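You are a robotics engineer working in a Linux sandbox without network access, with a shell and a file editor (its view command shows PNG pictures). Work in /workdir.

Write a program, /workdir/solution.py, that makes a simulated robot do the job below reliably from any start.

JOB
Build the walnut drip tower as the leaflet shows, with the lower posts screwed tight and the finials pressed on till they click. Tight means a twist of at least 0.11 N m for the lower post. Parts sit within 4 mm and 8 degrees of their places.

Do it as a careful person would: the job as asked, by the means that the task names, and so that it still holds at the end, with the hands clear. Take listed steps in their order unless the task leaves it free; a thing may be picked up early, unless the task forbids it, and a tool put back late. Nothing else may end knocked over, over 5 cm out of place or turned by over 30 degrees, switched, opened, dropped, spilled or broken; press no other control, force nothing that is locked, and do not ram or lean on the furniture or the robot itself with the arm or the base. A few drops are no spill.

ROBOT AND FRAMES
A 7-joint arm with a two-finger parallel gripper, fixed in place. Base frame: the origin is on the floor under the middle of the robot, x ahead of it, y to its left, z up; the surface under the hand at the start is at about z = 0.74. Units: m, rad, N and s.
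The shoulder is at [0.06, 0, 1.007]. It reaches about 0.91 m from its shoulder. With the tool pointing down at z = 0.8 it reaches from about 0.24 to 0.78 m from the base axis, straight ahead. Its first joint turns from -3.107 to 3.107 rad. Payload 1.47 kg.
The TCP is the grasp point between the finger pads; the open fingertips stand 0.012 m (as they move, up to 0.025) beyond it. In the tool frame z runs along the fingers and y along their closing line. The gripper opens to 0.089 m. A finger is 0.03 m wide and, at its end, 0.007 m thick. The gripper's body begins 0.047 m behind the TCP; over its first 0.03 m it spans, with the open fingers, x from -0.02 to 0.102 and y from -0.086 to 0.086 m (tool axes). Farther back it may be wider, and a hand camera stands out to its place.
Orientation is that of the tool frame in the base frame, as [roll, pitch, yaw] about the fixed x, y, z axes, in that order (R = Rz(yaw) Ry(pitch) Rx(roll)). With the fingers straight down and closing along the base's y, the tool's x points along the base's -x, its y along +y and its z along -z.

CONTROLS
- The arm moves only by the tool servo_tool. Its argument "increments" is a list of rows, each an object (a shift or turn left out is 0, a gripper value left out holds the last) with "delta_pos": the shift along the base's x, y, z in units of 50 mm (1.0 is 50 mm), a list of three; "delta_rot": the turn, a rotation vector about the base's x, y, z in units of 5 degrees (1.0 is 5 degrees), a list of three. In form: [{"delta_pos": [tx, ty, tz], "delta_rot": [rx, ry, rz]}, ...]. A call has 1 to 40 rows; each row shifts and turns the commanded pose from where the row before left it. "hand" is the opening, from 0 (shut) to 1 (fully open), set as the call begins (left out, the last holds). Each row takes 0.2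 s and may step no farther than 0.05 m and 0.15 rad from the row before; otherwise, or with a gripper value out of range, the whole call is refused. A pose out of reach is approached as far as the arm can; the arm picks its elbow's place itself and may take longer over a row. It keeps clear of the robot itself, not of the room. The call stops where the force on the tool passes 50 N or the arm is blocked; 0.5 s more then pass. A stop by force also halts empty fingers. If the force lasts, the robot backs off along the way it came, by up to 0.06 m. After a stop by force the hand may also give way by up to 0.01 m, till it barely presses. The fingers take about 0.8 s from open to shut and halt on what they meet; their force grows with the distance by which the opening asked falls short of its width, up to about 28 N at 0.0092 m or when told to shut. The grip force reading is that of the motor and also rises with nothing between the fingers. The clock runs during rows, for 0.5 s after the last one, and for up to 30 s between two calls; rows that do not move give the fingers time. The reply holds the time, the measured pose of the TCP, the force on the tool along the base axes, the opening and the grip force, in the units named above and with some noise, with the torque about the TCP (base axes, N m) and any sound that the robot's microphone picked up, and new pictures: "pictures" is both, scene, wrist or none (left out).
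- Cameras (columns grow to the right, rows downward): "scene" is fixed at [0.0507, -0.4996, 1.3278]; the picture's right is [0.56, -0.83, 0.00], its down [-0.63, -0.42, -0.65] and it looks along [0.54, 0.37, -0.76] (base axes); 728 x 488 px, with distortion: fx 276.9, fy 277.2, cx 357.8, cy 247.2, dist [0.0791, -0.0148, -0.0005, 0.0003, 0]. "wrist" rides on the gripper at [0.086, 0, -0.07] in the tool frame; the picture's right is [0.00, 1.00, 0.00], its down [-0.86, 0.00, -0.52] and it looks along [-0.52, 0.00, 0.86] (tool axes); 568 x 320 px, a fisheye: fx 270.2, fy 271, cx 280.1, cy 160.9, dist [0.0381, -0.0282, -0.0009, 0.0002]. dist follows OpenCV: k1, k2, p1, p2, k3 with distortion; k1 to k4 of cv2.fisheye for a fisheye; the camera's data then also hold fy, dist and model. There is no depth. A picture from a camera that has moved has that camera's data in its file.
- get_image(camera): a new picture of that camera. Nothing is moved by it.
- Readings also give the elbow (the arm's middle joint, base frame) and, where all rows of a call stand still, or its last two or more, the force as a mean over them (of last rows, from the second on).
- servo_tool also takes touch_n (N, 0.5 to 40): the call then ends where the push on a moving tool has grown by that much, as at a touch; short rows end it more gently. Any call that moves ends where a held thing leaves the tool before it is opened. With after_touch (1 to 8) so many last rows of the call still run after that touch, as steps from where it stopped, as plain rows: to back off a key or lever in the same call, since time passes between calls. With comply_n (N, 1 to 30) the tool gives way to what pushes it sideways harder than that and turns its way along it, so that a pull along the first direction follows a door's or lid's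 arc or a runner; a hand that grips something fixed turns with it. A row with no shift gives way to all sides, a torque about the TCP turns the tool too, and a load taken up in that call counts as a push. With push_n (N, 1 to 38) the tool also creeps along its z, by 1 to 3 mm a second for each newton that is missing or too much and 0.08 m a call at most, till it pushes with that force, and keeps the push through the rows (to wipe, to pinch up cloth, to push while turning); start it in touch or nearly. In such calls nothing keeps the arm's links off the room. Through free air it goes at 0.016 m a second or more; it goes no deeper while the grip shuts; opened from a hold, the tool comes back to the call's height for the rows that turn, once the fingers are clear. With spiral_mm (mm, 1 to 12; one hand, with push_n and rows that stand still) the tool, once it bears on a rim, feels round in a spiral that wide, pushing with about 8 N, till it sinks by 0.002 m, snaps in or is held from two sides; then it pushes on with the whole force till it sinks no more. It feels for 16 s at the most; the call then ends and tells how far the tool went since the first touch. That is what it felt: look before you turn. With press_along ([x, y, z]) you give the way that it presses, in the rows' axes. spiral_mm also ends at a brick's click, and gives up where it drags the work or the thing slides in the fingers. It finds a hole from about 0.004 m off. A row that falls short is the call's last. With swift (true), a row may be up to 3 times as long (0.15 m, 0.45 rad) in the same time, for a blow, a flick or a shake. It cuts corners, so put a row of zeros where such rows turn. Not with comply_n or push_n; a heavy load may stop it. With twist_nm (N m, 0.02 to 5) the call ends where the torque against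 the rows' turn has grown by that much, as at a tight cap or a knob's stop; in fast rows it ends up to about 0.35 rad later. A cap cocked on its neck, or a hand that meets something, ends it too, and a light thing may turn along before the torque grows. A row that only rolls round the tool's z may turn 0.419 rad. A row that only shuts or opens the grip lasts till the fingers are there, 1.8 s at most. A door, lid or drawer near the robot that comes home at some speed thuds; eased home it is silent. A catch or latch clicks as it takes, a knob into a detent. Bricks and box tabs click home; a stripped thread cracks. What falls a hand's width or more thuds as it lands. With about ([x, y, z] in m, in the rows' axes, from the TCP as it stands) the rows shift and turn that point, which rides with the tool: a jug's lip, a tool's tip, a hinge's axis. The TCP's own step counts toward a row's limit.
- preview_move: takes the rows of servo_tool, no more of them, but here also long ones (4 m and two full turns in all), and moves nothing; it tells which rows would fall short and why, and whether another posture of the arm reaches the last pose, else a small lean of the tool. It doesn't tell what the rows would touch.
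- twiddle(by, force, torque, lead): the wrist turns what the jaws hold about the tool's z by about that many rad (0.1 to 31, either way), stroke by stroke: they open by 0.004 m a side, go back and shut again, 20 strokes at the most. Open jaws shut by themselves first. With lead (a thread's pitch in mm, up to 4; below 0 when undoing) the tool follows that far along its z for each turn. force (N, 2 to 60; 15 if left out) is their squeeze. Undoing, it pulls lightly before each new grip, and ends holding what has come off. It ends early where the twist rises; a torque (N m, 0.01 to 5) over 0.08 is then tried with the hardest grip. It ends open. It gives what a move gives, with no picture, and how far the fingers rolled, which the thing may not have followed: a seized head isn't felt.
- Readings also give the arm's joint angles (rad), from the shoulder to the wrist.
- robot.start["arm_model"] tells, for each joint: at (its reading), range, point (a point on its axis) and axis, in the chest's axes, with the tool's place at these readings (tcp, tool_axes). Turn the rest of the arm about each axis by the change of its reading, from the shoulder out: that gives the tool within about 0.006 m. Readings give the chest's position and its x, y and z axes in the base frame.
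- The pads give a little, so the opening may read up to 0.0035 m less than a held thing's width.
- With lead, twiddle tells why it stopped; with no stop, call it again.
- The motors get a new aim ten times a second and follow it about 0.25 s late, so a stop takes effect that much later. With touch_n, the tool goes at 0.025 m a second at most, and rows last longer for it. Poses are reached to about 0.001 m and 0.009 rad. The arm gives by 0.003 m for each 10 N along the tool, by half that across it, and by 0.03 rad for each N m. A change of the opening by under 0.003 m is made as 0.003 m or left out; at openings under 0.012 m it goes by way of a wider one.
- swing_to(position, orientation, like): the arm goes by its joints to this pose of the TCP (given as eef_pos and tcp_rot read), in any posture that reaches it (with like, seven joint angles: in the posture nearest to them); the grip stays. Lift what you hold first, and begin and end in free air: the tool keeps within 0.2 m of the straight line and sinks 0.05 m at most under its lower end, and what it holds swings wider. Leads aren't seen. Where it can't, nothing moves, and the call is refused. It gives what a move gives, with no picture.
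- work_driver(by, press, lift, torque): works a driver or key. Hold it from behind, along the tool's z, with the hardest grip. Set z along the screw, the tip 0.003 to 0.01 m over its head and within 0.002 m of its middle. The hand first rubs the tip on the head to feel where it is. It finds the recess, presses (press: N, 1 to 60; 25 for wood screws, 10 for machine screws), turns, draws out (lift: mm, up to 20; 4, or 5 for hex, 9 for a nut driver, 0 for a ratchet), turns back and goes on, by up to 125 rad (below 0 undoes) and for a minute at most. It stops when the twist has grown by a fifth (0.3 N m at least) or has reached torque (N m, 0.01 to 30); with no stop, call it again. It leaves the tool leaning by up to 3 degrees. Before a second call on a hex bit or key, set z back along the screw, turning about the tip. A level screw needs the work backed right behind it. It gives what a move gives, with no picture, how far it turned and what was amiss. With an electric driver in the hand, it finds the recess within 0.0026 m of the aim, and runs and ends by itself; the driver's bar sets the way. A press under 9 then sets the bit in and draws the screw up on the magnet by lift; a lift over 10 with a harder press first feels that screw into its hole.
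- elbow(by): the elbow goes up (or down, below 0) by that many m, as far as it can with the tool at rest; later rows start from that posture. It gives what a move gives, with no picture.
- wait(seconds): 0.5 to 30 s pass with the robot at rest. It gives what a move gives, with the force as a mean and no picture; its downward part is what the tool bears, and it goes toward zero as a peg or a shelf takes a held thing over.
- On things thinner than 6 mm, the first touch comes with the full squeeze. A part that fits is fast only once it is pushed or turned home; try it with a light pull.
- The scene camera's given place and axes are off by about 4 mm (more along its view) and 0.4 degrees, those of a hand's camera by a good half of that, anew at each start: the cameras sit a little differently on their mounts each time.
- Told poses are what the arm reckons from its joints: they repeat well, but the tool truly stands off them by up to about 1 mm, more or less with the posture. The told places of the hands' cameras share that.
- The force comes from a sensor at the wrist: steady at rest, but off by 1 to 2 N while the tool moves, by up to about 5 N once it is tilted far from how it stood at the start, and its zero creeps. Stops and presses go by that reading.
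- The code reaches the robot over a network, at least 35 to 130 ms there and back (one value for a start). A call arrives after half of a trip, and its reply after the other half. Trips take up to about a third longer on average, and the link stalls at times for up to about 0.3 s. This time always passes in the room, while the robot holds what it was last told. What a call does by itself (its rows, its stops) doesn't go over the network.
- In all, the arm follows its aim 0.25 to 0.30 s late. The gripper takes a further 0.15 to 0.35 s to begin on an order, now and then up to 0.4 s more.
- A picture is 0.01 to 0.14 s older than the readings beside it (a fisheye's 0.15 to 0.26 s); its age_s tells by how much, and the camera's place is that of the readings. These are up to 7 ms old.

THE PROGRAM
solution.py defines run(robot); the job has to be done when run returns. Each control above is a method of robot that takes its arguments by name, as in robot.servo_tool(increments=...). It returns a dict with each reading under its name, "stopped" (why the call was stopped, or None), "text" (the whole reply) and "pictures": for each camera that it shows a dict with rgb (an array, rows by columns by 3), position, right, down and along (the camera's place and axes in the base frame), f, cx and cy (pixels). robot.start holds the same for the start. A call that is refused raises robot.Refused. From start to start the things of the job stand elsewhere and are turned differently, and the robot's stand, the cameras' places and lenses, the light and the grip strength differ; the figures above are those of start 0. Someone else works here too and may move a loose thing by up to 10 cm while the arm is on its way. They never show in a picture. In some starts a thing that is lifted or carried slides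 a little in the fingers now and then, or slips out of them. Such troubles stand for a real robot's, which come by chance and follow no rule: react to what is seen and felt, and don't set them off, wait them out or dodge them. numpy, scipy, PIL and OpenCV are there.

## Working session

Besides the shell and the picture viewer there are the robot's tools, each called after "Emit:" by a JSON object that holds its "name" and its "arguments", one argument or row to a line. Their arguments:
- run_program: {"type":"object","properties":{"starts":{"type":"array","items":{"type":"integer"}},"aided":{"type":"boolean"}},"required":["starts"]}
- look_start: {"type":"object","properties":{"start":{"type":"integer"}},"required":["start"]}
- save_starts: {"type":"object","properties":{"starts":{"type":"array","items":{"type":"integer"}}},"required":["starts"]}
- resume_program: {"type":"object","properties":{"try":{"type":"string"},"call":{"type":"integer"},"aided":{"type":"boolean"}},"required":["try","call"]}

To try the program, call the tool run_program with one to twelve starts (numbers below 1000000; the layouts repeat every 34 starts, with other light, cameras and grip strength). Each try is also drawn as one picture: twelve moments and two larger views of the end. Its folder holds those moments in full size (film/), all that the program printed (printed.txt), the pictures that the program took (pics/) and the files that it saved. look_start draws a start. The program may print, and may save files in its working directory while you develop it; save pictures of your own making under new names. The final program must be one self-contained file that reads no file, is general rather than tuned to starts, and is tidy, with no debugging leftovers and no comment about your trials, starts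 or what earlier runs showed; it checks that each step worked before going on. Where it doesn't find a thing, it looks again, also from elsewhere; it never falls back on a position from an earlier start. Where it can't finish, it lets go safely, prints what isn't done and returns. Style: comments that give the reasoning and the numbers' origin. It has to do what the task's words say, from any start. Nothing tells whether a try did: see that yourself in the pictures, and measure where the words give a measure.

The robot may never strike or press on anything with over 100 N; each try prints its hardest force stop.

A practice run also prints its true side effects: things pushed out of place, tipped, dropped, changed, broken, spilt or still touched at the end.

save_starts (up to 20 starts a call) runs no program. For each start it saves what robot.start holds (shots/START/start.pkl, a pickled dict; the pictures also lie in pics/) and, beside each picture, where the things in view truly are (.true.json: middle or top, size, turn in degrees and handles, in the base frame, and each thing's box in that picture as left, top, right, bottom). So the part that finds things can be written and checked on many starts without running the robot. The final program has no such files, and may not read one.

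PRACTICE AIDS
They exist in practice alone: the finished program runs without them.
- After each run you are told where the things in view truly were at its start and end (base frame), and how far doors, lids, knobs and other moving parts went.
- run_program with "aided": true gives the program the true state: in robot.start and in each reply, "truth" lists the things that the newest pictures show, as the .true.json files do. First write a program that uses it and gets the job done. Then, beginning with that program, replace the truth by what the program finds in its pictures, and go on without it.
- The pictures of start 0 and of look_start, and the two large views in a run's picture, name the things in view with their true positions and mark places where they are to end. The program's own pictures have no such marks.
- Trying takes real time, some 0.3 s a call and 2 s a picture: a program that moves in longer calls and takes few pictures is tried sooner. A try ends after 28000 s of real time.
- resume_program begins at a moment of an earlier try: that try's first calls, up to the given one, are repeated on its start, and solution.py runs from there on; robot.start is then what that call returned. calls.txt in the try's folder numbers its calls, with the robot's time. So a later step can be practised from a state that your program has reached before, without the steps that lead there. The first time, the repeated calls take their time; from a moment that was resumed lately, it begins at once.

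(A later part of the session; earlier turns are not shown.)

```bash
cd /workdir; cat src/20_shapes.py; cat dev_hooks.py; cat mk.py
```

```text
# ------------------------------------------------------------------ shapes
# Sizes are in mm, measured on the parts. A shape's origin is the middle of its
# foot when it stands as in the leaflet.

def circle(radius, height, x=0.0, spacing=4 * MM, start=0.0, end=2 * np.pi):
    """Points on a level circle or an arc of it, and their tangents."""
    count = int(round(np.clip(2 * np.pi * radius / spacing, 12, 0.18 / spacing) * (end - start) / (2 * np.pi)))
    a = start + (np.arange(count) + 0.5) * (end - start) / max(count, 1)
    c, s = np.cos(a), np.sin(a)
    return np.array([x + radius * c, radius * s, 0 * a + height]).T, np.array([-s, c, 0 * a]).T


def segment(start, end, spacing=4 * MM):
    """Points on a straight edge, and their tangents."""
    run = np.subtract(end, start)
    count = int(np.clip(round(np.linalg.norm(run) / spacing), 1, 30))
    return start + (np.arange(count)[:, None] + 0.5) / count * run, np.tile(unit(run), (count, 1))


def joined(edges):
    return tuple(np.vstack(column) for column in zip(*edges))


def from_box(*beyond):
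    """The signed distance from a box, given how far points lie beyond its faces along each of its axes."""
    return np.sqrt((np.maximum(beyond, 0) ** 2).sum(0)) + np.minimum(np.max(beyond, 0), 0)


def inner_points(shape):
    """Points inside the material: from any side, they show the part's colour."""
    box = np.random.default_rng(0).uniform(-1, 1, (4000, 3)) * [shape.radius, shape.radius, shape.height / 2]
    points = box + shape.middle
    return points[shape.distance(points) < -0.7 * MM][:150]


class Turned:
    """A part with an axis of revolution.

    outside and bore run upward as (radius, height); rims are the circles that
    show as edges in a picture.
    """
    round = True
    CELL = 0.5 * MM
    PAD = 20 * MM

    def __init__(self, name, outside, bore, rims, colour):
        self.name, self.colour = name, colour
        self.outside = np.array(outside) * MM
        self.rims = np.array(rims) * MM
        self.radius, self.height = self.outside.max(0)
        self.half = np.array([self.radius, self.radius, self.height / 2])
        self.middle = UP * self.height / 2
        self.bound = np.hypot(self.radius, self.height / 2)
        self.edges = {spacing: joined([circle(*rim, 0, spacing) for rim in self.rims]) for spacing in (2 * MM, 4 * MM)}
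        profile = np.vstack([[0, 0], self.outside, [0, self.height]])
        self.corners, self.runs = profile[:-1], np.diff(profile, axis=0)
        # Convex corners that are no rims show only where they make the silhouette.
        self.bulges = [k for k in range(1, len(self.runs)) if np.linalg.det(self.runs[k - 1:k + 1]) > 0
                       and abs(self.rims - self.corners[k]).max(1).min() > 1.2 * MM]
        r = np.arange(0, self.radius + self.PAD, self.CELL)[:, None]
        z = np.arange(-self.PAD, self.height + self.PAD, self.CELL) + self.CELL / 2
        solid = r < np.interp(z, *self.outside.T[::-1], left=0, right=0)
        if bore:
            solid &= r >= np.interp(z, *np.array(bore).T[::-1] * MM, left=0, right=0)
        edt = ndimage.distance_transform_edt
        self.field = np.where(solid, 0.5 - edt(solid), edt(~solid) - 0.5) * self.CELL
        heights = np.union1d(self.outside[:, 1], np.arange(0, self.height, 12 * MM))
        rings = [(np.interp(h, *self.outside.T[::-1]), h) for h in heights]
        self.skin = joined([circle(*ring) for ring in rings + list(self.outside)])[0][::2]
        self.core = inner_points(self)

    def distance(self, points):
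        """Signed distance of points (own frame) from the material."""
        r, z = np.hypot(points[..., 0], points[..., 1]), points[..., 2] + self.PAD
        i = np.minimum(r / self.CELL + 0.5, self.field.shape[0] - 1).astype(int)
        j = np.clip(z / self.CELL, 0, self.field.shape[1] - 1).astype(int)
        beyond = np.hypot(np.maximum(r - self.radius, 0),
                          np.maximum(abs(points[..., 2] - self.height / 2) - self.height / 2, 0))
        return np.where(beyond > self.PAD, beyond, self.field[i, j])

    def contour(self, eye):
        """The rims, and the lines where the surface turns away from the eye."""
        spacing = (2 if np.linalg.norm(eye - self.middle) < 0.2 else 4) * MM
        (r, z), (dr, dz), toward = self.corners.T, self.runs.T, bearing(eye)
        facing = np.arccos(np.clip((r * dz + dr * (eye[2] - z)) / (np.hypot(*eye[:2]) * dz + 1e-12), -1, 1))
        edges = [self.edges[spacing]]
        for side in (-1, 1):
            for k in np.flatnonzero((dz > 2 * MM) & (abs(np.cos(facing)) < 0.95)):
                out = heading(toward + side * facing[k])
                start = out * r[k] + UP * z[k]
                edges.append(segment(start, start + out * dr[k] + UP * dz[k], spacing))
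            edges += [circle(r[k], z[k], 0, spacing, *sorted(toward + side * facing[k - 1:k + 1])) for k in self.bulges]
        return joined(edges)

    def depth_below(self, axis):
        """How far the part reaches below its origin when its axis points this way."""
        return max(self.outside @ [np.hypot(*axis[:2]), -axis[2]])


class Board:
    """A flat, oblong part; rims are circles on it as (radius, height, x)."""
    round = False

    def __init__(self, name, size, rims, colour, hole=0.0, inset=0.0):
        self.name, self.colour, self.hole = name, colour, hole * MM
        self.half = np.array(size) * MM / 2
        self.height = size[2] * MM
        self.radius = np.hypot(*self.half[:2])
        self.middle = UP * self.height / 2
        self.bound = np.linalg.norm(self.half)
        self.rims = np.array(rims).reshape(-1, 3) * MM
        x, y, z = *(self.half[:2] - inset * MM), self.height - inset * MM
        corners = np.array([(x, y, z), (-x, y, z), (-x, -y, z), (x, -y, z)])
        sides = [segment(a, b) for a, b in zip(corners, np.roll(corners, 1, 0))]
        self.edges = joined(sides + [circle(*rim) for rim in self.rims])
        top = joined(sides)[0][::2]
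        self.skin = np.vstack([top, top * [1, 1, 0]])
        self.core = inner_points(self)

    def distance(self, points):
        box = from_box(*(abs(points[..., k] - self.middle[k]) - self.half[k] for k in range(3)))
        return np.maximum(box, self.hole - np.hypot(points[..., 0], points[..., 1])) if self.hole else box

    def contour(self, eye):
        return self.edges

    def depth_below(self, axis):
        return 0.0


class Tray(Board):
    """A shallow tray: a floor within a thin rim with round corners."""
    FLOOR = 6 * MM
    RIM = 2.7 * MM
    CORNER = 12 * MM

    def beyond(self, points):
        """How far points lie outside the rim, seen from above."""
        return from_box(*(abs(points[..., k]) - self.half[k] + self.CORNER for k in range(2))) - self.CORNER

    def distance(self, points):
        beyond, z = self.beyond(points), points[..., 2]
        rim = from_box(abs(beyond + self.RIM / 2) - self.RIM / 2, z - self.height)
        return np.minimum(rim, from_box(beyond, z - self.FLOOR))

    def contour(self, eye):
        points, tangents = self.edges
        straight = (abs(points[:, :2]) < self.half[:2] - self.CORNER).any(1)
        points, tangents = points[straight], tangents[straight]
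        return joined([(points, tangents), (points + self.RIM * np.cross(tangents, UP), tangents)])


POST_X = 72 * MM        # studs and shelf holes lie this far from the middle

BASE = Board("base", (190, 120, 18), [(44.7, 20.5, 0), (42.1, 20.5, 0)], "wood", inset=0.4)
TRAY = Tray("tray", (270, 329.4, 16.5), [], "tray")
SHELF = Board("shelf", (184, 58, 10), [(22, 10, 0), (5.5, 10, 72), (5.5, 10, -72)], "wood", hole=22)
LOWER_POST = Turned("lower post", [(9.9, 0), (9.9, 122), (4.9, 122), (4.9, 156), (3.5, 157.5)], [],
                    [(10, 121.8), (5, 155.8), (3.5, 157.7)], "wood brass")
UPPER_POST = Turned("upper post", [(9.8, 0), (9.9, 128), (4.9, 128), (4.9, 147), (3.5, 148.5)], [],
                    [(10, 128.2), (4.9, 129), (5, 147), (3.5, 148.7)], "dark brass")
CARAFE = Turned("carafe", [(38, 0), (38.5, 3), (40.2, 30), (40.5, 52), (24.6, 78), (24.6, 100.5)],
                [(36.5, 4), (38.5, 52), (22.6, 78), (22.6, 100.5)], [(38.5, 3), (24.3, 100.5), (22.5, 100.3)], "glass")
COVER = Turned("carafe cover", [(20, 0), (20, 8), (27, 8), (27, 15)], [(8, 0), (8, 15)],
               [(27, 9), (27, 15), (8, 15)], "dark sheen")
RING = Turned("seat ring", [(21.7, 0), (21.7, 8.5), (27, 8.5), (27, 16)], [(18.5, 0), (18.5, 16)],
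              [(27, 9.3), (27, 15.8), (18.4, 15.7), (18.6, 1.2)], "white stone")
BREW_GLASS = Turned("brew glass", [(3, 0), (3, 10), (17.3, 12), (17.3, 19), (27.8, 25.5), (27.8, 94.5)],
                    [(15, 22), (25.6, 28), (25.6, 94.5)], [(27.3, 25.2), (28, 94.5), (25.6, 94.5)], "glass")
FILTER = Turned("stone filter", [(23.2, 0), (24, 4.5), (2.4, 4.5), (2.4, 45), (6, 45), (6, 57), (4.5, 58.5)], [],
                [(23.8, 4.4), (20.6, 6), (6, 57), (4.4, 58.5)], "white stone")
DISH = Turned("shower dish", [(24.5, 0), (24.5, 6), (29.3, 6), (29.3, 16.2)],
              [(23, 2), (23, 7), (28, 8), (28, 16.2)], [(29.3, 6.4), (29.3, 16.3)], "copper glint")
FINIAL = Turned("finial", [(10.2, 0), (10.2, 13.6), (9.5, 17), (6.7, 21.4)], [(5, 0), (5, 18)],
                [(10.2, 0.2), (5, 0), (6.7, 21.3)], "brass glint")
VALVE = Turned("drip valve", [(2.7, 0), (2.7, 8), (5, 8), (5, 27), (17.5, 27), (17.5, 40), (24, 40), (24, 48.2)],
               [(15.5, 30), (15.5, 48.2)], [(24, 48.2), (15.6, 47.2)], "brass glint")
WATER_GLASS = Turned("water glass", [(12.8, 0), (12.8, 14), (28.4, 25.5), (29.5, 96)],
                     [(11.5, 16), (27, 27), (27.7, 96)], [(28.5, 26), (29.7, 96), (27.7, 96)], "glass")
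LID = Turned("lid", [(27, 0), (27, 7), (30.6, 7), (30.6, 10.5), (28.6, 12.5), (9, 13), (9, 25.8), (6.9, 28)], [],
             [(30.6, 10.5), (8.9, 13.1), (9, 25.8), (6.9, 28)], "wood")
HOLDERS = [Turned("holder", [(radius, 0), (radius, height)], [(radius - 3.5, 0), (radius - 3.5, height)],
                  [(radius, 0), (radius, height), (radius - 3.5, height)], "holder")
           for radius, height in ((22.5, 22), (23, 39), (18, 10))]
# What the posts and the shelves rest in or on, on their trays.
COLLAR = Turned("collar", [(14, 0), (14, 12)], [(11, 0), (11, 12)], [(14, 12)], None)
RIBS = Board("ribs", (96, 44, 7), [], None)
BASE.hub = Turned("brass ring", [(42, 17), (42, 20.5)], [], BASE.rims[:, :2] / MM, "wood")
SHELF.hub = Turned("shelf hole", [(29, 6.5), (29, 10)], [(22, 6.5), (22, 10)], [(22, 10)], "wood")


class Thing:
    """A shape at a place in the room; rating tells how well pictures bear that out, from 0 to 1."""

    def __init__(self, shape, pose, rating=0.0):
        self.shape, self.rating = shape, rating
        self.place(pose)

    def place(self, pose):
        self.pose, self.middle, extent = pose, pose.apply(self.shape.middle), abs(pose.R) @ self.shape.half
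        self.box = self.middle - extent, self.middle + extent

    def distance(self, points):
        return self.shape.distance(self.pose.local(points))


# ======== development hooks (not part of the final program)
import pickle, time, sys, os, json, traceback
np.set_printoptions(precision=1, suppress=True, linewidth=200)
_SH = {s.name: s for s in sum(LISTING, [BASE, TRAY, COLLAR, RIBS])}
def _pack(t):
    if t is None: return None
    sh = t.shape
    key = sh.name if sh.name in _SH else (('holder', HOLDERS.index(sh)) if sh in HOLDERS else (type(sh).__name__, sh.name, tuple(sh.half * 2000)))
    return key, t.pose.p.copy(), t.pose.R.copy(), getattr(t, 'rating', None)
def _unpack(k):
    if k is None: return None
    key, p, R, rating = k
    sh = _SH[key] if isinstance(key, str) else HOLDERS[key[1]] if key[0] == 'holder' else {'Tray': Tray, 'Board': Board}[key[0]](key[1], key[2], [], None)
    if type(sh) is Tray and sh is not TRAY:
        R = R @ turn(UP * np.pi / 2 * (sh.half[0] > sh.half[1])); sh = TRAY
    t = Thing(sh, Pose(p, R), rating or 0)
    return t
def _state(b):
    return dict(fix=b.camera.fix.copy(), gain=b.camera.gain, fixtures=[_pack(t) for t in b.room.fixtures], loose=[_pack(t) for t in b.room.loose],
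                tower=[_pack(t) for t in b.room.tower], held=_pack(b.held), table=_pack(b.room.table))
def _restore(b, s):
    b.camera.fix, b.camera.gain = s['fix'], s['gain']
    b.room.fixtures, b.room.loose, b.room.tower = ([_unpack(k) for k in s[n]] for n in ('fixtures', 'loose', 'tower'))
    b.held = _unpack(s['held'])
    b.trays = [t for t in b.room.fixtures if isinstance(t.shape, Tray)]
    b.holders = [t for t in b.room.fixtures if t.shape in HOLDERS]; b.misses = []
    b.room.table = _unpack(s.get('table'))
    b.room.bins = [t for t in b.room.fixtures if t.shape.name == 'bin']
LOG, TR = [], []
def dbg(*a):
    TR.append(f"[{_R.n} {_R.t:.0f}] " + ' '.join(str(x) for x in a))
class _Rob:
    def __init__(s, r): s.r, s.n, s.t, s.start, s.Refused = r, 0, 0, r.start, r.Refused
    def __getattr__(s, k):
        def f(**kw):
            out = getattr(s.r, k)(**kw); s.n += 1; s.t = out.get('time', s.t)
            txt = out['text']
            extra = [l.split(';')[0].replace('the force on the tool changed by as much as was asked', 'touch') for l in txt.split('\n') if not l.startswith(('time', 'eef', 'tcp', 'joint', 'elbow:', 'chest', 'ft_t', 'grip', 'pict', 'truth', 'wrist_f', 'mean f', 'strokes', 'wrist', 'scene'))]
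            if k == 'elbow': dbg('    elbow')
            elif extra and 'eef_pos' in out: dbg('   ', k, round(out['eef_pos'][2] * 1000, 1), np.array(out['wrist_force']), ' / '.join(extra)[:200])
            return out
        return f
def _wrap(name, before=None, after=None):
    old = getattr(Builder, name)
    def new(self, *a, **k):
        ctx = before(self, *a, **k) if before else None
        out = old(self, *a, **k)
        if after: after(self, out, ctx, *a, **k)
        return out
    setattr(Builder, name, new)
def _view(b, v, c):
    f = sys._getframe(2); names = []
    while f and len(names) < 4:
        if f.f_code.co_name not in ('new', 'go', '<listcomp>', 'rise', 'carry', 'build', 'run', '_run'): names.append(f.f_code.co_name)
        f = f.f_back
    LOG.append(dict(n=_R.n, tag='<'.join(names), pic={k: x for k, x in v.picture.items() if k != 'rgb'}, jpg=cv2.imencode('.png', v.picture['rgb'])[1],
                    p=v.hand.p, R=v.hand.R, w=v.width, truth=b.arm.reply.get('truth'), state=_state(b)))
_wrap('view', after=_view)
def _mount(b, step):
    dbg('==== step', len(b.room.tower), step.shape.name, 'cpu', round(time.process_time()), 'q3', b.arm.reply['joint angles'][2])
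    pickle.dump(_state(b), open(f'state_{_R.n}.pkl', 'wb')); _flush()
    return len(b.room.tower)
def _truth(b, t):
    """error of a believed thing against the truth (mm), if aided"""
    key = {'lower post': 'lower post', 'upper post': 'upper post', 'carafe': 'drip carafe', 'lid': 'tower lid'}.get(t.shape.name, t.shape.name)
    c = [u for u in b.arm.reply.get('truth') or [] if key in u['name']]
    if not c: return ''
    u = min(c, key=lambda u: np.linalg.norm(u['centre'] - t.middle)); e = (t.middle - u['centre']) * 1000
    return f"err {e} truetilt {u['tilt']}" if np.linalg.norm(e) < 40 else ''
def _mounted(b, o, c, step, *a):
    t = b.room.tower[-1]; rel = b.room.tower[0].pose.local(t.middle) * 1000 - [step.side * 72, 0, step.seat + t.shape.height * 500]
    dbg('placed', step.shape.name, rel, 'tilt', round(t.pose.tilt / DEG, 1), _truth(b, t))
_wrap('mount', _mount)
_wrap('inspect', after=_mounted)
def _desc(b, t): return f"{t.middle * 1000} tilt {t.pose.tilt / DEG:.0f} r {t.rating:.2f} {_truth(b, t) or 'NOT TRUE'}"
_wrap('hunt', lambda b, l: dbg('hunt', l.shape.name, l.middle * 1000, 'cpu', round(time.process_time())), lambda b, o, c, l: dbg('  FOUND', _desc(b, o), 'cpu', round(time.process_time())))
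_wrap('look_close', lambda b, t: (pickle.dump((_pack(t), _state(b), len(LOG)), open(f'close_{_R.n}.pkl', 'wb')), _flush()), lambda b, o, c, t: dbg('  close', len(o), t.shape.name, _desc(b, t)))
_wrap('track_down', after=lambda b, o, c, *a: dbg('  tracked', o.shape.name, _desc(b, o)))
_wrap('nudge', after=lambda b, o, c, t: dbg('  nudge', t.shape.name, o))
_wrap('set_down', lambda b, p: dbg('  set down at tilt', round(p[0].tilt / DEG)))
_wrap('grip', lambda b, plan: dbg('plan', plan.thing.shape.name, 'pick', np.array(hand_angles(plan.pick @ plan.grasp.hand)) / DEG, 'cost', round(plan.grasp.cost, 2), round(plan.cost, 2), 'at', plan.thing.middle * 1000, 'tilt', round(plan.thing.pose.tilt / DEG)))
_wrap('remeasure', after=lambda b, o, c, t, v: dbg('  remeasure', t.shape.name, len(v), o and f'{(o.middle - t.middle) * 1000} tilt {o.pose.tilt / DEG:.1f} r {o.rating:.2f} z {o.pose.p[2] * 1000:.1f}'))
_wrap('grounded', after=lambda b, o, c, t, v: dbg('  grounded', (o.middle - t.middle) * 1000, _truth(b, o)))
_wrap('check_hold', lambda b, *a: b.grasp.hand.inverse(), lambda b, o, c, *a: dbg('  SLID' if o else '  hold', (b.held.pose.p - c.p) * 1000, turn_between(c.R, b.held.pose.R) / DEG, 'support', round(b.support, 2), 'w', b.arm.width, _truth(b, b.carried())))
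_wrap('refit_tower', lambda b, v: b.room.tower[0], lambda b, o, c, v: dbg('  refit', (b.room.tower[0].pose.p - c.pose.p) * 1000, round(wrap(b.room.tower[0].pose.yaw - c.pose.yaw) / DEG, 2), 'support', o and round(o, 2), _truth(b, b.room.tower[0])))
_wrap('insert', after=lambda b, o, c, seat, *a: dbg('  inserted' if o else '  NOT IN', (b.carried().pose.p - seat.p) * 1000, b.arm.force, np.array(hand_angles(b.arm.pose)) / DEG))
def _stock(b, o, c):
    dbg('fix', b.camera.fix * 1000, 'trays', len(b.trays), 'holders', sum(t.shape in HOLDERS for t in b.room.fixtures), 'clutter', [(t.shape.half[:2] * 2000).round().tolist() for t in b.room.fixtures if t.shape.name == 'bin'])
    dbg(' | '.join(f"{t.shape.name[:9]} {t.rating:.2f}" + (f" tilt {t.pose.tilt / DEG:.0f}" if t.pose.tilt > .06 else '') for t in b.room.loose))
_wrap('take_stock', after=_stock)
_g = Arm.grip
def _grip(a, w, **k):
    _g(a, w, **k); dbg('    grip', round(w * 1000, 1), '->', round(a.width * 1000, 1), a.reply['grip_force'], a.force)
Arm.grip = _grip
def _flush(): open('trace.txt', 'w').write('\n'.join(TR) + '\n')
_move = Builder.move
ARMED = []
def _dropmove(b, poses, **o):
    if ARMED and b.held and sys._getframe(2).f_code.co_name == 'carry':
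        ARMED.pop(); k = _RNG.integers(1, max(len(poses) - 1, 2))
        b.arm.follow(poses[:k]); part = b.carried()
        b.arm.follow(poses[k:k + 3], width=b.arm.width + 0.007); b.arm.read(b.robot.wait(seconds=0.6)); b.arm.grip(0.0)
        dbg('  FORCED DROP', part.shape.name, 'row', k, 'of', len(poses), 'foot', part.pose.p * 1000)
        b.held = Thing(part.shape, b.arm.pose.inverse() @ part.pose.shifted((b.arm.pose.p - (part.pose @ b.grasp.hand).p) * .5))
        return _move(b, [], rest=1)
    return _move(b, poses, **o)
Builder.move = _dropmove
def _drops(b):
    base = b.room.tower[0]; OUT = []
    for k in _RNG.permutation(18)[:DROPS]:
        step = STEPS[k]; b.room.tower = [base]
        if np.linalg.norm((b.arm.pose.p - base.pose.p)[:2]) < 0.25 or b.arm.pose.p[2] < 1.2: b.withdraw()
        for s in STEPS[:k]: b.room.tower.append(Thing(s.shape, b.seat(s)))
        parts = [t for t in b.in_turn() if t.shape is step.shape and t.pose.tilt < .1]
        places = spins(step.shape, b.seat(step))
        plan = parts and b.plan(parts[0], places, step.hover * MM)
        if not plan: continue
        try:
            b.take(plan); ARMED.append(1); b.arm.heard = ''
            b.carry(places, step.hover * MM, plan.grasp)
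        except Lost as l:
            if 'slipped' not in str(l): dbg(l); continue
            b.room.tower = [base]; n0 = len(LOG)
            b.look_round(l.thing.middle * [1, 1, 0] + UP * TABLE)
            r = b.robot.get_image(camera='scene'); T = r['truth']
            key = {'carafe': 'drip carafe', 'lid': 'tower lid'}.get(step.shape.name, step.shape.name)
            c = [u for u in T + [u for L in LOG[n0:] for u in L['truth']] if u['name'].endswith(key) and all(np.linalg.norm(u['centre'] - t.middle) > .008 for t in b.room.loose if t.shape is step.shape) and all(np.linalg.norm(np.subtract(u['centre'], o['u']['centre'])) > .008 for o in OUT if o['u'])]
            u = min(c, key=lambda u: np.linalg.norm((u['centre'] - l.thing.middle)[:2])) if c else None
            OUT.append(dict(k=int(k), near=l.thing.middle, views=(n0, len(LOG)), u=u, T=T, scene=r['pictures']['scene'], state=_state(b)))
            print('DROP', key, 'h', round(l.thing.pose.p[2] * 1000 - 740), u and ('went', round(np.linalg.norm((u['centre'] - l.thing.middle)[:2]) * 1000), 'z', round(u['centre'][2] * 1000 - 740), 'tilt', u['tilt']), b.arm.heard.replace('heard: ', ''))
            if u: b.room.fixtures.append(Thing(Board('bin2', [step.shape.bound * 2000] * 2 + [(u['centre'][2] - TABLE) * 2000], [], None), Pose([*u['centre'][:2], TABLE])))
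        except Trouble as t:
            dbg(t)
            if b.held: b.let_go()
        ARMED.clear(); pickle.dump(OUT, open('drops.pkl', 'wb'))
    b.room.tower = [base]; b.survey(offset=5)
    pickle.dump(OUT, open('drops.pkl', 'wb'))
    raise KeyboardInterrupt
_run = run
def run(robot):
    global _R, print
    _R = _Rob(robot); _print = print
    def print(*a): _print(*a); dbg('PRINT', *a)
    if RESUME:
        _R.n = RESUME[1]
        Builder.take_stock = lambda b: _restore(b, RESUME[2])
    global _RNG
    _RNG = np.random.default_rng(int(abs(robot.start['pictures']['scene']['position'][0]) * 1e6))
    def drops(b):
        try: _drops(b)
        except Trouble as t: dbg(traceback.format_exc()); raise KeyboardInterrupt
    if DROPS: Builder.clear_way = drops
    if FORCE:
        old_take = Builder.take; done = set()
        def take(b, plan):
            old_take(b, plan)
            if plan.thing.shape is b.step.shape and len(b.room.tower) not in done:
                done.add(len(b.room.tower))
                if _RNG.uniform() < FORCE and len(b.room.tower) >= FROM: ARMED.append(1)
        Builder.take = take
    if STOP < 0:
        def stop(b):
            pickle.dump(_state(b), open('state_0.pkl', 'wb'))
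            import resource; dbg('mem', resource.getrusage(0).ru_maxrss / 1000, 'cpu', time.process_time())
            raise KeyboardInterrupt
        Builder.clear_way = stop
    elif STOP:
        old = Builder.mount
        def mount(b, step):
            if len(b.room.tower) > STOP: raise KeyboardInterrupt
            return old(b, step)
        Builder.mount = mount
    try: _run(_R)
    except KeyboardInterrupt: pass
    except Exception: dbg(traceback.format_exc()); _print(traceback.format_exc()[-400:])
    _flush(); pickle.dump(LOG, open('log.pkl', 'wb'))
"""python3 mk.py [final] [stop=N] [resume=RUN:CALL]"""
import sys,glob,pickle,base64
a=dict((x.split('=')+[1])[:2] for x in sys.argv[1:])
s=''.join(open(f).read() for f in sorted(glob.glob('/workdir/src/*.py')))
if 'final' not in a:
    s+=open('/workdir/dev_hooks.py').read()+f"STOP={int(a.get('stop',0))}\nRESUME=None\nDROPS={int(a.get('drops',0))}\nFORCE={float(a.get('force',0))}\nFROM={int(a.get('from',0))}\n"
    if 'resume' in a:
        run,call=a['resume'].split(':')
        s+=f"import base64\nRESUME=({run!r},{call},pickle.loads(base64.b64decode({base64.b64encode(open(f'/workdir/runs/{run}/state_{call}.pkl','rb').read())!r})))\n"
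compile(s,'solution.py','exec'); open('/workdir/solution.py','w').write(s)
```

```bash
cd /workdir; cat src/50_find.py; cat tr.sh; cat tv.py
```

```text
# ------------------------------------------------------------ finding parts

class Chart:
    """The table from above: for each cell and colour, the share of the pictures that show it there."""
    CELL = 3 * MM
    CORNER = np.array([-0.25, -0.9, TABLE + 0.008])

    def __init__(self, views):
        x, y = np.mgrid[0:1.4:self.CELL, 0:1.9:self.CELL]
        self.points = self.CORNER + np.stack([x, y, 0 * x], -1)
        seen, votes = np.zeros(x.shape), {tint: np.zeros(x.shape, np.float32) for tint in TINTS}
        for view in views:
            uv = view.project(self.points)
            weight = view.shows(uv) * unit(view.told.p - self.points)[..., 2] ** 2
            seen += weight
            colours = view.colours(uv)
            for tint in TINTS:
                votes[tint] += weight * tinted(colours, tint)
        self.seen = seen > 0.1
        for tint in TINTS:
            votes[tint] *= self.seen / (seen + 1e-6)
        self.share = votes

    def disc(self, diameter):
        return cv2.getStructuringElement(cv2.MORPH_ELLIPSE, (int(diameter / self.CELL) | 1,) * 2)

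    def patches(self, mask, least_width):
        """The outlines of a mask's patches, largest first."""
        mask = cv2.morphologyEx(mask.astype(np.uint8), cv2.MORPH_OPEN, self.disc(least_width))
        outlines = cv2.findContours(mask, cv2.RETR_EXTERNAL, cv2.CHAIN_APPROX_SIMPLE)[0]
        return sorted(outlines, key=cv2.contourArea, reverse=True)

    def table_top(self):
        """The space over the table, which is the rectangle round the green patches."""
        green = [patch for patch in self.patches(self.share["table"] > 0.6, 0.04)
                 if cv2.contourArea(patch) * self.CELL ** 2 > 0.008]
        if not green:
            raise Trouble("the table is nowhere to be seen")
        pose, size = self.rectangle(np.vstack(green))
        return Thing(Board("table", [*size / MM, 400], [], None), pose.raised(-0.1))

    def rectangle(self, patch):
        """The pose of the rectangle round a patch, with y along its length, and its size."""
        (y, x), (along_y, along_x), angle = cv2.minAreaRect(patch)
        yaw = (90 * (along_x > along_y) - angle) * DEG
        return (Pose([*self.CORNER[:2] + self.CELL * np.array([x, y]), TABLE], turn(UP * yaw)),
                np.sort([along_x, along_y]) * self.CELL)

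    def trays(self, table):
        patches = self.patches((self.share["tray"] > 0.4) & (table.distance(self.points) < 0), 0.009)
        return [Thing(TRAY, pose) for pose, size in map(self.rectangle, patches)
                if abs(size - 2 * TRAY.half[:2]).max() < 0.06]

    def clutter(self, table, known):
        """Boxes, square to the table, round whatever else takes up a hand's width of it."""
        other = (table.distance(self.points) < 0) & self.seen & (self.share["table"] < 0.1)
        for thing in known:
            other[other] = thing.distance(self.points[other]) > 0.012
        boxes = []
        for patch in self.patches(other, 0.07):
            corners = table.pose.local(self.points[patch[:, 0, 1], patch[:, 0, 0]])[:, :2]
            middle = table.pose.apply([*(corners.min(0) + corners.max(0)) / 2, 0])
            if np.ptp(corners, axis=0).min() > 0.095:
                boxes.append(Thing(Board("bin", [*np.ptp(corners, axis=0) / MM, 100], [], None),
                                   Pose([*middle[:2], TABLE], table.pose.R)))
        return boxes

    def spots(self, tint, fallen, table, share):
        """Places, one tile apart, near which at least this share of the pictures shows a part's colour."""
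        area = (self.seen & (table.distance(self.points) < 0)).astype(np.uint8)
        if tint != "glass" or fallen:
            area &= sum(self.share[name] for name in tint.split()) >= share
        if fallen:
            # Blurred edges take on all sorts of colours, but only in thin lines.
            area = cv2.morphologyEx(area, cv2.MORPH_OPEN, self.disc(0.02 if tint == "glass" else 0.009))
        step = int(TILE / self.CELL)
        near = cv2.dilate(area, np.ones((step + 4, step + 4), np.uint8))
        return self.points[::step, ::step][near[::step, ::step] > 0]


TILE = 0.045


def lattice(reach, step, heights=(0,)):
    """Small offsets to every side."""
    steps = np.arange(-reach, reach + step / 2, step)
    return np.array(list(product(steps, steps, heights)))


def resting(shape, tilt, yaw, spot):
    """The shape with its middle over a spot and its lowest point on it."""
    R = turn(UP * yaw) @ turn([0, tilt, 0])
    return Thing(shape, Pose(spot - R @ shape.middle * [1, 1, 0] + UP * shape.depth_below(R[:, 2]), R))


def gleam_share(thing, views, others):
    """How much of a glass's mouth shows as a line that is brighter than both its sides."""
    points, tangents = circle(thing.shape.outside[-1, 0] - 1 * MM, thing.shape.height)
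    points, tangents, hits, count = thing.pose.apply(points), tangents @ thing.pose.R.T, 0, 10
    for view in views:
        uv = view.project(points)
        along = unit(view.project(points + 1e-4 * tangents) - uv)
        line, *sides = (sum(view.at(view.tone, uv + k * along + side * along[:, ::-1] * [1, -1]).mean(-1)
                            for k in (-1.5, 0, 1.5)) / 3 for side in (0, -2.5, 2.5))
        shown = view.shows(uv) & ~hidden(points, view.told.p, others)
        hits, count = hits + (shown & (line > np.maximum(*sides) + 0.5)).sum(), count + shown.sum()
    return hits / count


def veil_share(thing, views, others):
    """How much of a lying glass's flanks is paler just inside the outline than just outside."""
    hits, count = 0, 10
    for view in views:
        points, tangents = outline([thing], view, others)
        points = points[abs(tangents @ thing.pose.axis) > 0.9]
        if len(points):
            out = unit(thing.pose.local(points) * [1, 1, 0]) @ thing.pose.R.T * MM
            inside, outside = (sum(view.at(view.tone, view.project(points + out * side * k))[:, 2] for k in (2, 3, 4))
                               for side in (-1, 1))
            hits, count = hits + (inside > outside + 6).sum(), count + len(points)
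    return hits / count


def colour_share(thing, views, others=()):
    """How much of the thing shows in its own colour; the pin of a post, which tells its ends apart, counts extra."""
    def share(points, tint):
        points, hits, count = thing.pose.apply(points), 0, 0
        for view in views:
            uv = view.project(points)
            shown = view.shows(uv) & ~hidden(points, view.told.p, others)
            hits, count = hits + (tinted(view.colours(uv), tint) & shown).sum(), count + shown.sum()
        return hits / count if count else 0.7 * (tint == shape.colour)

    shape = thing.shape
    if shape in (LOWER_POST, UPPER_POST):
        pin = np.outer(shape.height - np.arange(3, 16, 2) * MM, UP)
        return share(shape.core, shape.colour) * min(1.0, 0.6 + share(pin, "brass glint") + 0.3 * (thing.pose.tilt < 0.1))
    return share(shape.core, shape.colour)


def settle(thing, views, others=(), shift=0.004, lean=0.03):
    """Fit a thing that is roughly placed, and rate the result by its edges and its look."""
    near = best_views(views, thing.middle, 4)
    if not near:
        return Thing(thing.shape, thing.pose)
    (thing,), support = fit([thing], near, [shift] * 3 + [lean, lean, max(lean, 0.03)], others)
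    colour = 1.0 if tint_of(thing) == "any" else colour_share(thing, near, others)
    if tint_of(thing) == "any":
        chance, look = 0.34, min(1.0, gleam_share(thing, near, others) / 0.55)
    elif tint_of(thing) == "glass":
        chance, look = 0.17, min(1.0, veil_share(thing, near, others) / 0.75) ** 2 * min(1.0, colour / 0.65)
    else:
        chance, look = 0.28, min(1.0, colour / 0.9) ** 2
    # Shade and glare spoil the look, but from close by, edges that fit far better than by chance are proof enough.
    if np.mean([np.linalg.norm(view.told.p - thing.middle) for view in near]) < 0.27:
        look = max(look, np.clip((support - chance) / 0.12, 0, 1) * min(1.0, colour / 0.35) ** 2)
    return Thing(thing.shape, thing.pose, support * look)


def footing(thing, others):
    """How likely a pose is: 1 where the thing just touches something, less where it floats, 0 where it is sunk in."""
    skin = thing.pose.apply(thing.shape.skin)
    # Things without a colour are modelled only roughly: they may bear a part, but don't rule it out.
    gap = min([skin[:, 2].min() - TABLE] + [max(other.distance(skin).min(), -1 if other.shape.colour else 0) for other in others])
    return 0.8 + 0.2 * np.exp(-(gap / 0.004) ** 2) if gap > 0 else np.exp(-(gap / 0.007) ** 2)


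def polish(thing, views, others):
    """The best fit near that of a fallen thing. A fit sticks to the edges it first meets, so other leans are tried."""
    def refit(swing, lean=0.12):
        middle = Pose(best.pose.apply(np.median(thing.shape.core[:, 2]) * UP))
        guess = Thing(thing.shape, middle.nudged(np.r_[0, 0, 0, swing]) @ middle.inverse() @ best.pose)
        offsets = lattice(0.008, 0.002, np.arange(-8, 9, 4) * MM)
        guess.place(guess.pose.shifted(offsets[match(guess, near, offsets, 1).argmax()]))
        return rated(guess, lean)

    def rated(guess, lean):
        guess = settle(guess, views, others, 0.003, lean)
        return Thing(guess.shape, guess.pose, guess.rating * footing(guess, others))

    best, near = rated(thing, 0.12), best_views(views, thing.middle, 4)
    if not near:
        return best
    for _ in range(4):
        step = min(0.007 / thing.shape.bound, 0.4)
        across = heading(bearing(best.pose.axis) + np.pi / 2)
        swings = [axis * side * step for axis in (across, cross(across, best.pose.axis)) for side in (-1, 1)]
        swings += [0 * UP] + [axis * np.pi for axis in (across, UP) if thing.shape.round]
        better = max(map(refit, swings), key=lambda trial: trial.rating)
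        best, gain = max(best, better, key=lambda trial: trial.rating), better.rating - best.rating
        if gain < 0.01:
            break
    # If standing or lying flat fits about as well, that is the likelier.
    flat = refit(heading(bearing(best.pose.axis) + np.pi / 2) * (np.pi / 2 * round(best.pose.tilt * 2 / np.pi) - best.pose.tilt), 0.004)
    return flat if flat.rating > 0.95 * best.rating else best


def search(shape, views, spots, tilts, others, possible):
    """The best possible fits of a shape that rests near one of the spots, each with its rating.

    Without tilts it is taken to stand there. With them it has fallen, and may lie up to 2 cm higher on other things.
    """
    offsets, blur = (lattice(0.024, 0.004, (0, 0.009, 0.018)), 2) if tilts else (lattice(0.024, 0.002), 0)
    # From one yaw to the next, the ends move by about 8 mm.
    attitudes = [(tilt, yaw) for tilt in np.array(tilts or [0]) * DEG for yaw in
                 np.linspace(0, 2 * np.pi, int(1 + np.sin(tilt) * max(12, 2 * np.pi * shape.bound / 0.009)), False)]
    guesses = []
    for spot in spots:
        near = best_views(views, spot + UP * min(shape.radius, shape.height / 2), 3)
        if not shape.round:
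            # A board's round middle is found first, then the way it is turned.
            score = match(Thing(shape.hub, Pose(spot)), near, offsets, blur / 2)
            turned = [resting(shape, 0, yaw, spot + offsets[score.argmax()]) for yaw in np.arange(0, np.pi, 3 * DEG)]
            guesses += [(match(thing, near, np.zeros((1, 3)), blur)[0], thing) for thing in turned if score.max() > 0.06]
            continue
        for tilt, yaw in attitudes:
            thing = resting(shape, tilt, yaw, spot)
            score = match(thing, near, offsets, blur)
            guesses.append((score.max(), Thing(shape, thing.pose.shifted(offsets[score.argmax()]))))
    found, tried = [], []
    for _, guess in sorted(guesses, key=lambda guess: -guess[0]):
        if len(tried) < (30 if tilts else 10) and possible(guess) and not any(
                np.linalg.norm(guess.middle - old.middle) < 0.012 and angle_between(guess.pose.axis, old.pose.axis) < 0.4
                for old in tried):
            tried.append(guess)
            found.append(settle(guess, views, others, lean=0.15 if tilts else 0.03))
    found.sort(key=lambda thing: -thing.rating)
    if tilts:
        found = [polish(thing, views, others) for thing in found[:4]]
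    return sorted(filter(possible, found), key=lambda thing: -thing.rating)


def measure_hold(view, held):
    """How a part sits in the fingers: as expected, or else slid and swung between the pads.

    Poses are in the tool frame. Returns the pose, whether the part has slid, and how well it fits.
    """
    hand, shape = view.hand, held.shape
    pinch = hand @ Pose([0, 0, tip_depth(view.width) - 0.005])
    expected = Thing(shape, hand @ held.pose)
    (kept,), support = fit([expected], [view], [0.0007, 0.0006, 0.0005, 0.005, 0.008, 0.005], pivot=pinch)
    across = hand.R[:, 1]
    down = unit(across * across[2] - UP)
    steps = np.arange(-4, 4.1, 0.5) * MM
    offsets = np.array([down * d + cross(down, across) * s for d in steps for s in steps[3:-3]])
    guesses = []
    for slide, swing in product((0, 0.008, 0.016, 0.024), np.arange(-24, 25, 2) * DEG):
        pose = (pinch.nudged(np.r_[down * slide, across * swing]) @ pinch.inverse()) @ expected.pose
        # Of poses that look alike, the one that asks for the least sideways creep and swing is the likeliest.
        score = match(Thing(shape, pose), [view], offsets) * (1 - 30 * abs(offsets @ cross(down, across)) - 0.25 * abs(swing))
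        guesses.append((score.max(), Thing(shape, pose.shifted(offsets[score.argmax()]))))
    fits = [fit([guess], [view], [0.001, 0.0006, 0.002, 0.005, 0.03, 0.005], pivot=pinch)
            for _, guess in sorted(guesses, key=lambda guess: -guess[0])[:4]]
    (moved,), better = max(fits, key=lambda result: result[1])
    # One picture hardly tells a shift along its line of sight, so any creep but a downward one needs clear proof.
    shift = (moved.pose @ expected.pose.inverse()).apply(pinch.p) - pinch.p
    creep = abs(shift @ cross(down, across)) + max(-shift @ down, 0)
    ends = np.array([0 * UP, shape.height * UP])
    slid = (better > support + 0.01 + 30 * creep
            and np.linalg.norm(moved.pose.apply(ends) - kept.pose.apply(ends), axis=1).max() > 1.5 * MM)
    return hand.inverse() @ (moved if slid else kept).pose, slid, max(support, better)
#!/bin/bash
# tr.sh RUN FROMPATTERN N [WORD]
grep -v "elbow" runs/$1/trace.txt | grep -v "refit\|grounded\|twiddle\|stopped in row.*touch\|grip " | sed -n "/$2/,\$p" | awk -v w="$4" '!/remeasure/ || /None/ || (w!="" && index($0,w))' | cut -c1-165 | head -$3
"""tv.py RUN name... : print changes in the truth of things over the log"""
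import pickle,sys,numpy as np
L=pickle.load(open(f'/workdir/runs/{sys.argv[1]}/log.pkl','rb')); last={}
for l in L:
    for u in l['truth'] or []:
        if any(k in u['name'] for k in sys.argv[2:]):
            old=last.setdefault(u['name'],[])
            if not any(np.linalg.norm(np.subtract(u['centre'],o['centre']))<.003 and abs(u['tilt']-o['tilt'])<3 for o in old):
                old.append(u); print(l['n'],l['tag'][:28],u['name'],(np.array(u['centre'])*1000).round().astype(int).tolist(),u['tilt'],'| hand',(l['p']*1000).round().astype(int).tolist())
```

```bash
cd /workdir; cat runs/025_start101/printed.txt | head -60; echo ------; cat runs/025_start81/printed.txt | head -60
```

```text
Step 13: the finial isn't where it was.
Step 16: the drip valve was laid down to be taken anew.
Step 16: the drip valve was laid down to be taken anew.
Step 16: the drip valve has slipped out of the fingers.
Step 16: the arm was stopped on its way.
Step 16: the drip valve was laid down to be taken anew.
Step 16: the arm was stopped on its way.
Step 16: the arm was stopped on its way.
Step 16: the drip valve was laid down to be taken anew.
Step 16: the drip valve was laid down to be taken anew.
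Step 16: the drip valve isn't where it was.
Step 16: the drip valve was laid down to be taken anew.
Giving up: the drip valve could not be set in place. Not in place: drip valve, water glass, lid
------
Step 3: the carafe isn't where it was.
Step 5: the shelf needs another grasp.
Step 11: the upper post has slipped and is barely held.
Step 11: the upper post has slipped out of the fingers.
Step 13: the finial has slipped out of the fingers.
Step 15: the seat ring has slipped out of the fingers.
Step 15: the seat ring sits too askew in the fingers.
Step 15: the seat ring was laid down to be taken anew.
Step 15: the seat ring sits too askew in the fingers.
Step 15: the seat ring was laid down to be taken anew.
Step 15: the seat ring was laid down to be taken anew.
Step 15: the seat ring sits too askew in the fingers.
Step 15: the seat ring was laid down to be taken anew.
Step 15: the seat ring sits askew.
Step 15: the seat ring sits askew.
Step 15: the seat ring sits askew.
Step 15: the seat ring sits askew.
Step 15: the seat ring has slipped out of the fingers.
Step 15: the seat ring has slipped out of the fingers.
Step 15: the fingers have missed the seat ring.
Step 15: the seat ring can't be grasped where it is.
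Giving up: the seat ring could not be set in place. Not in place: seat ring, drip valve, water glass, lid
```

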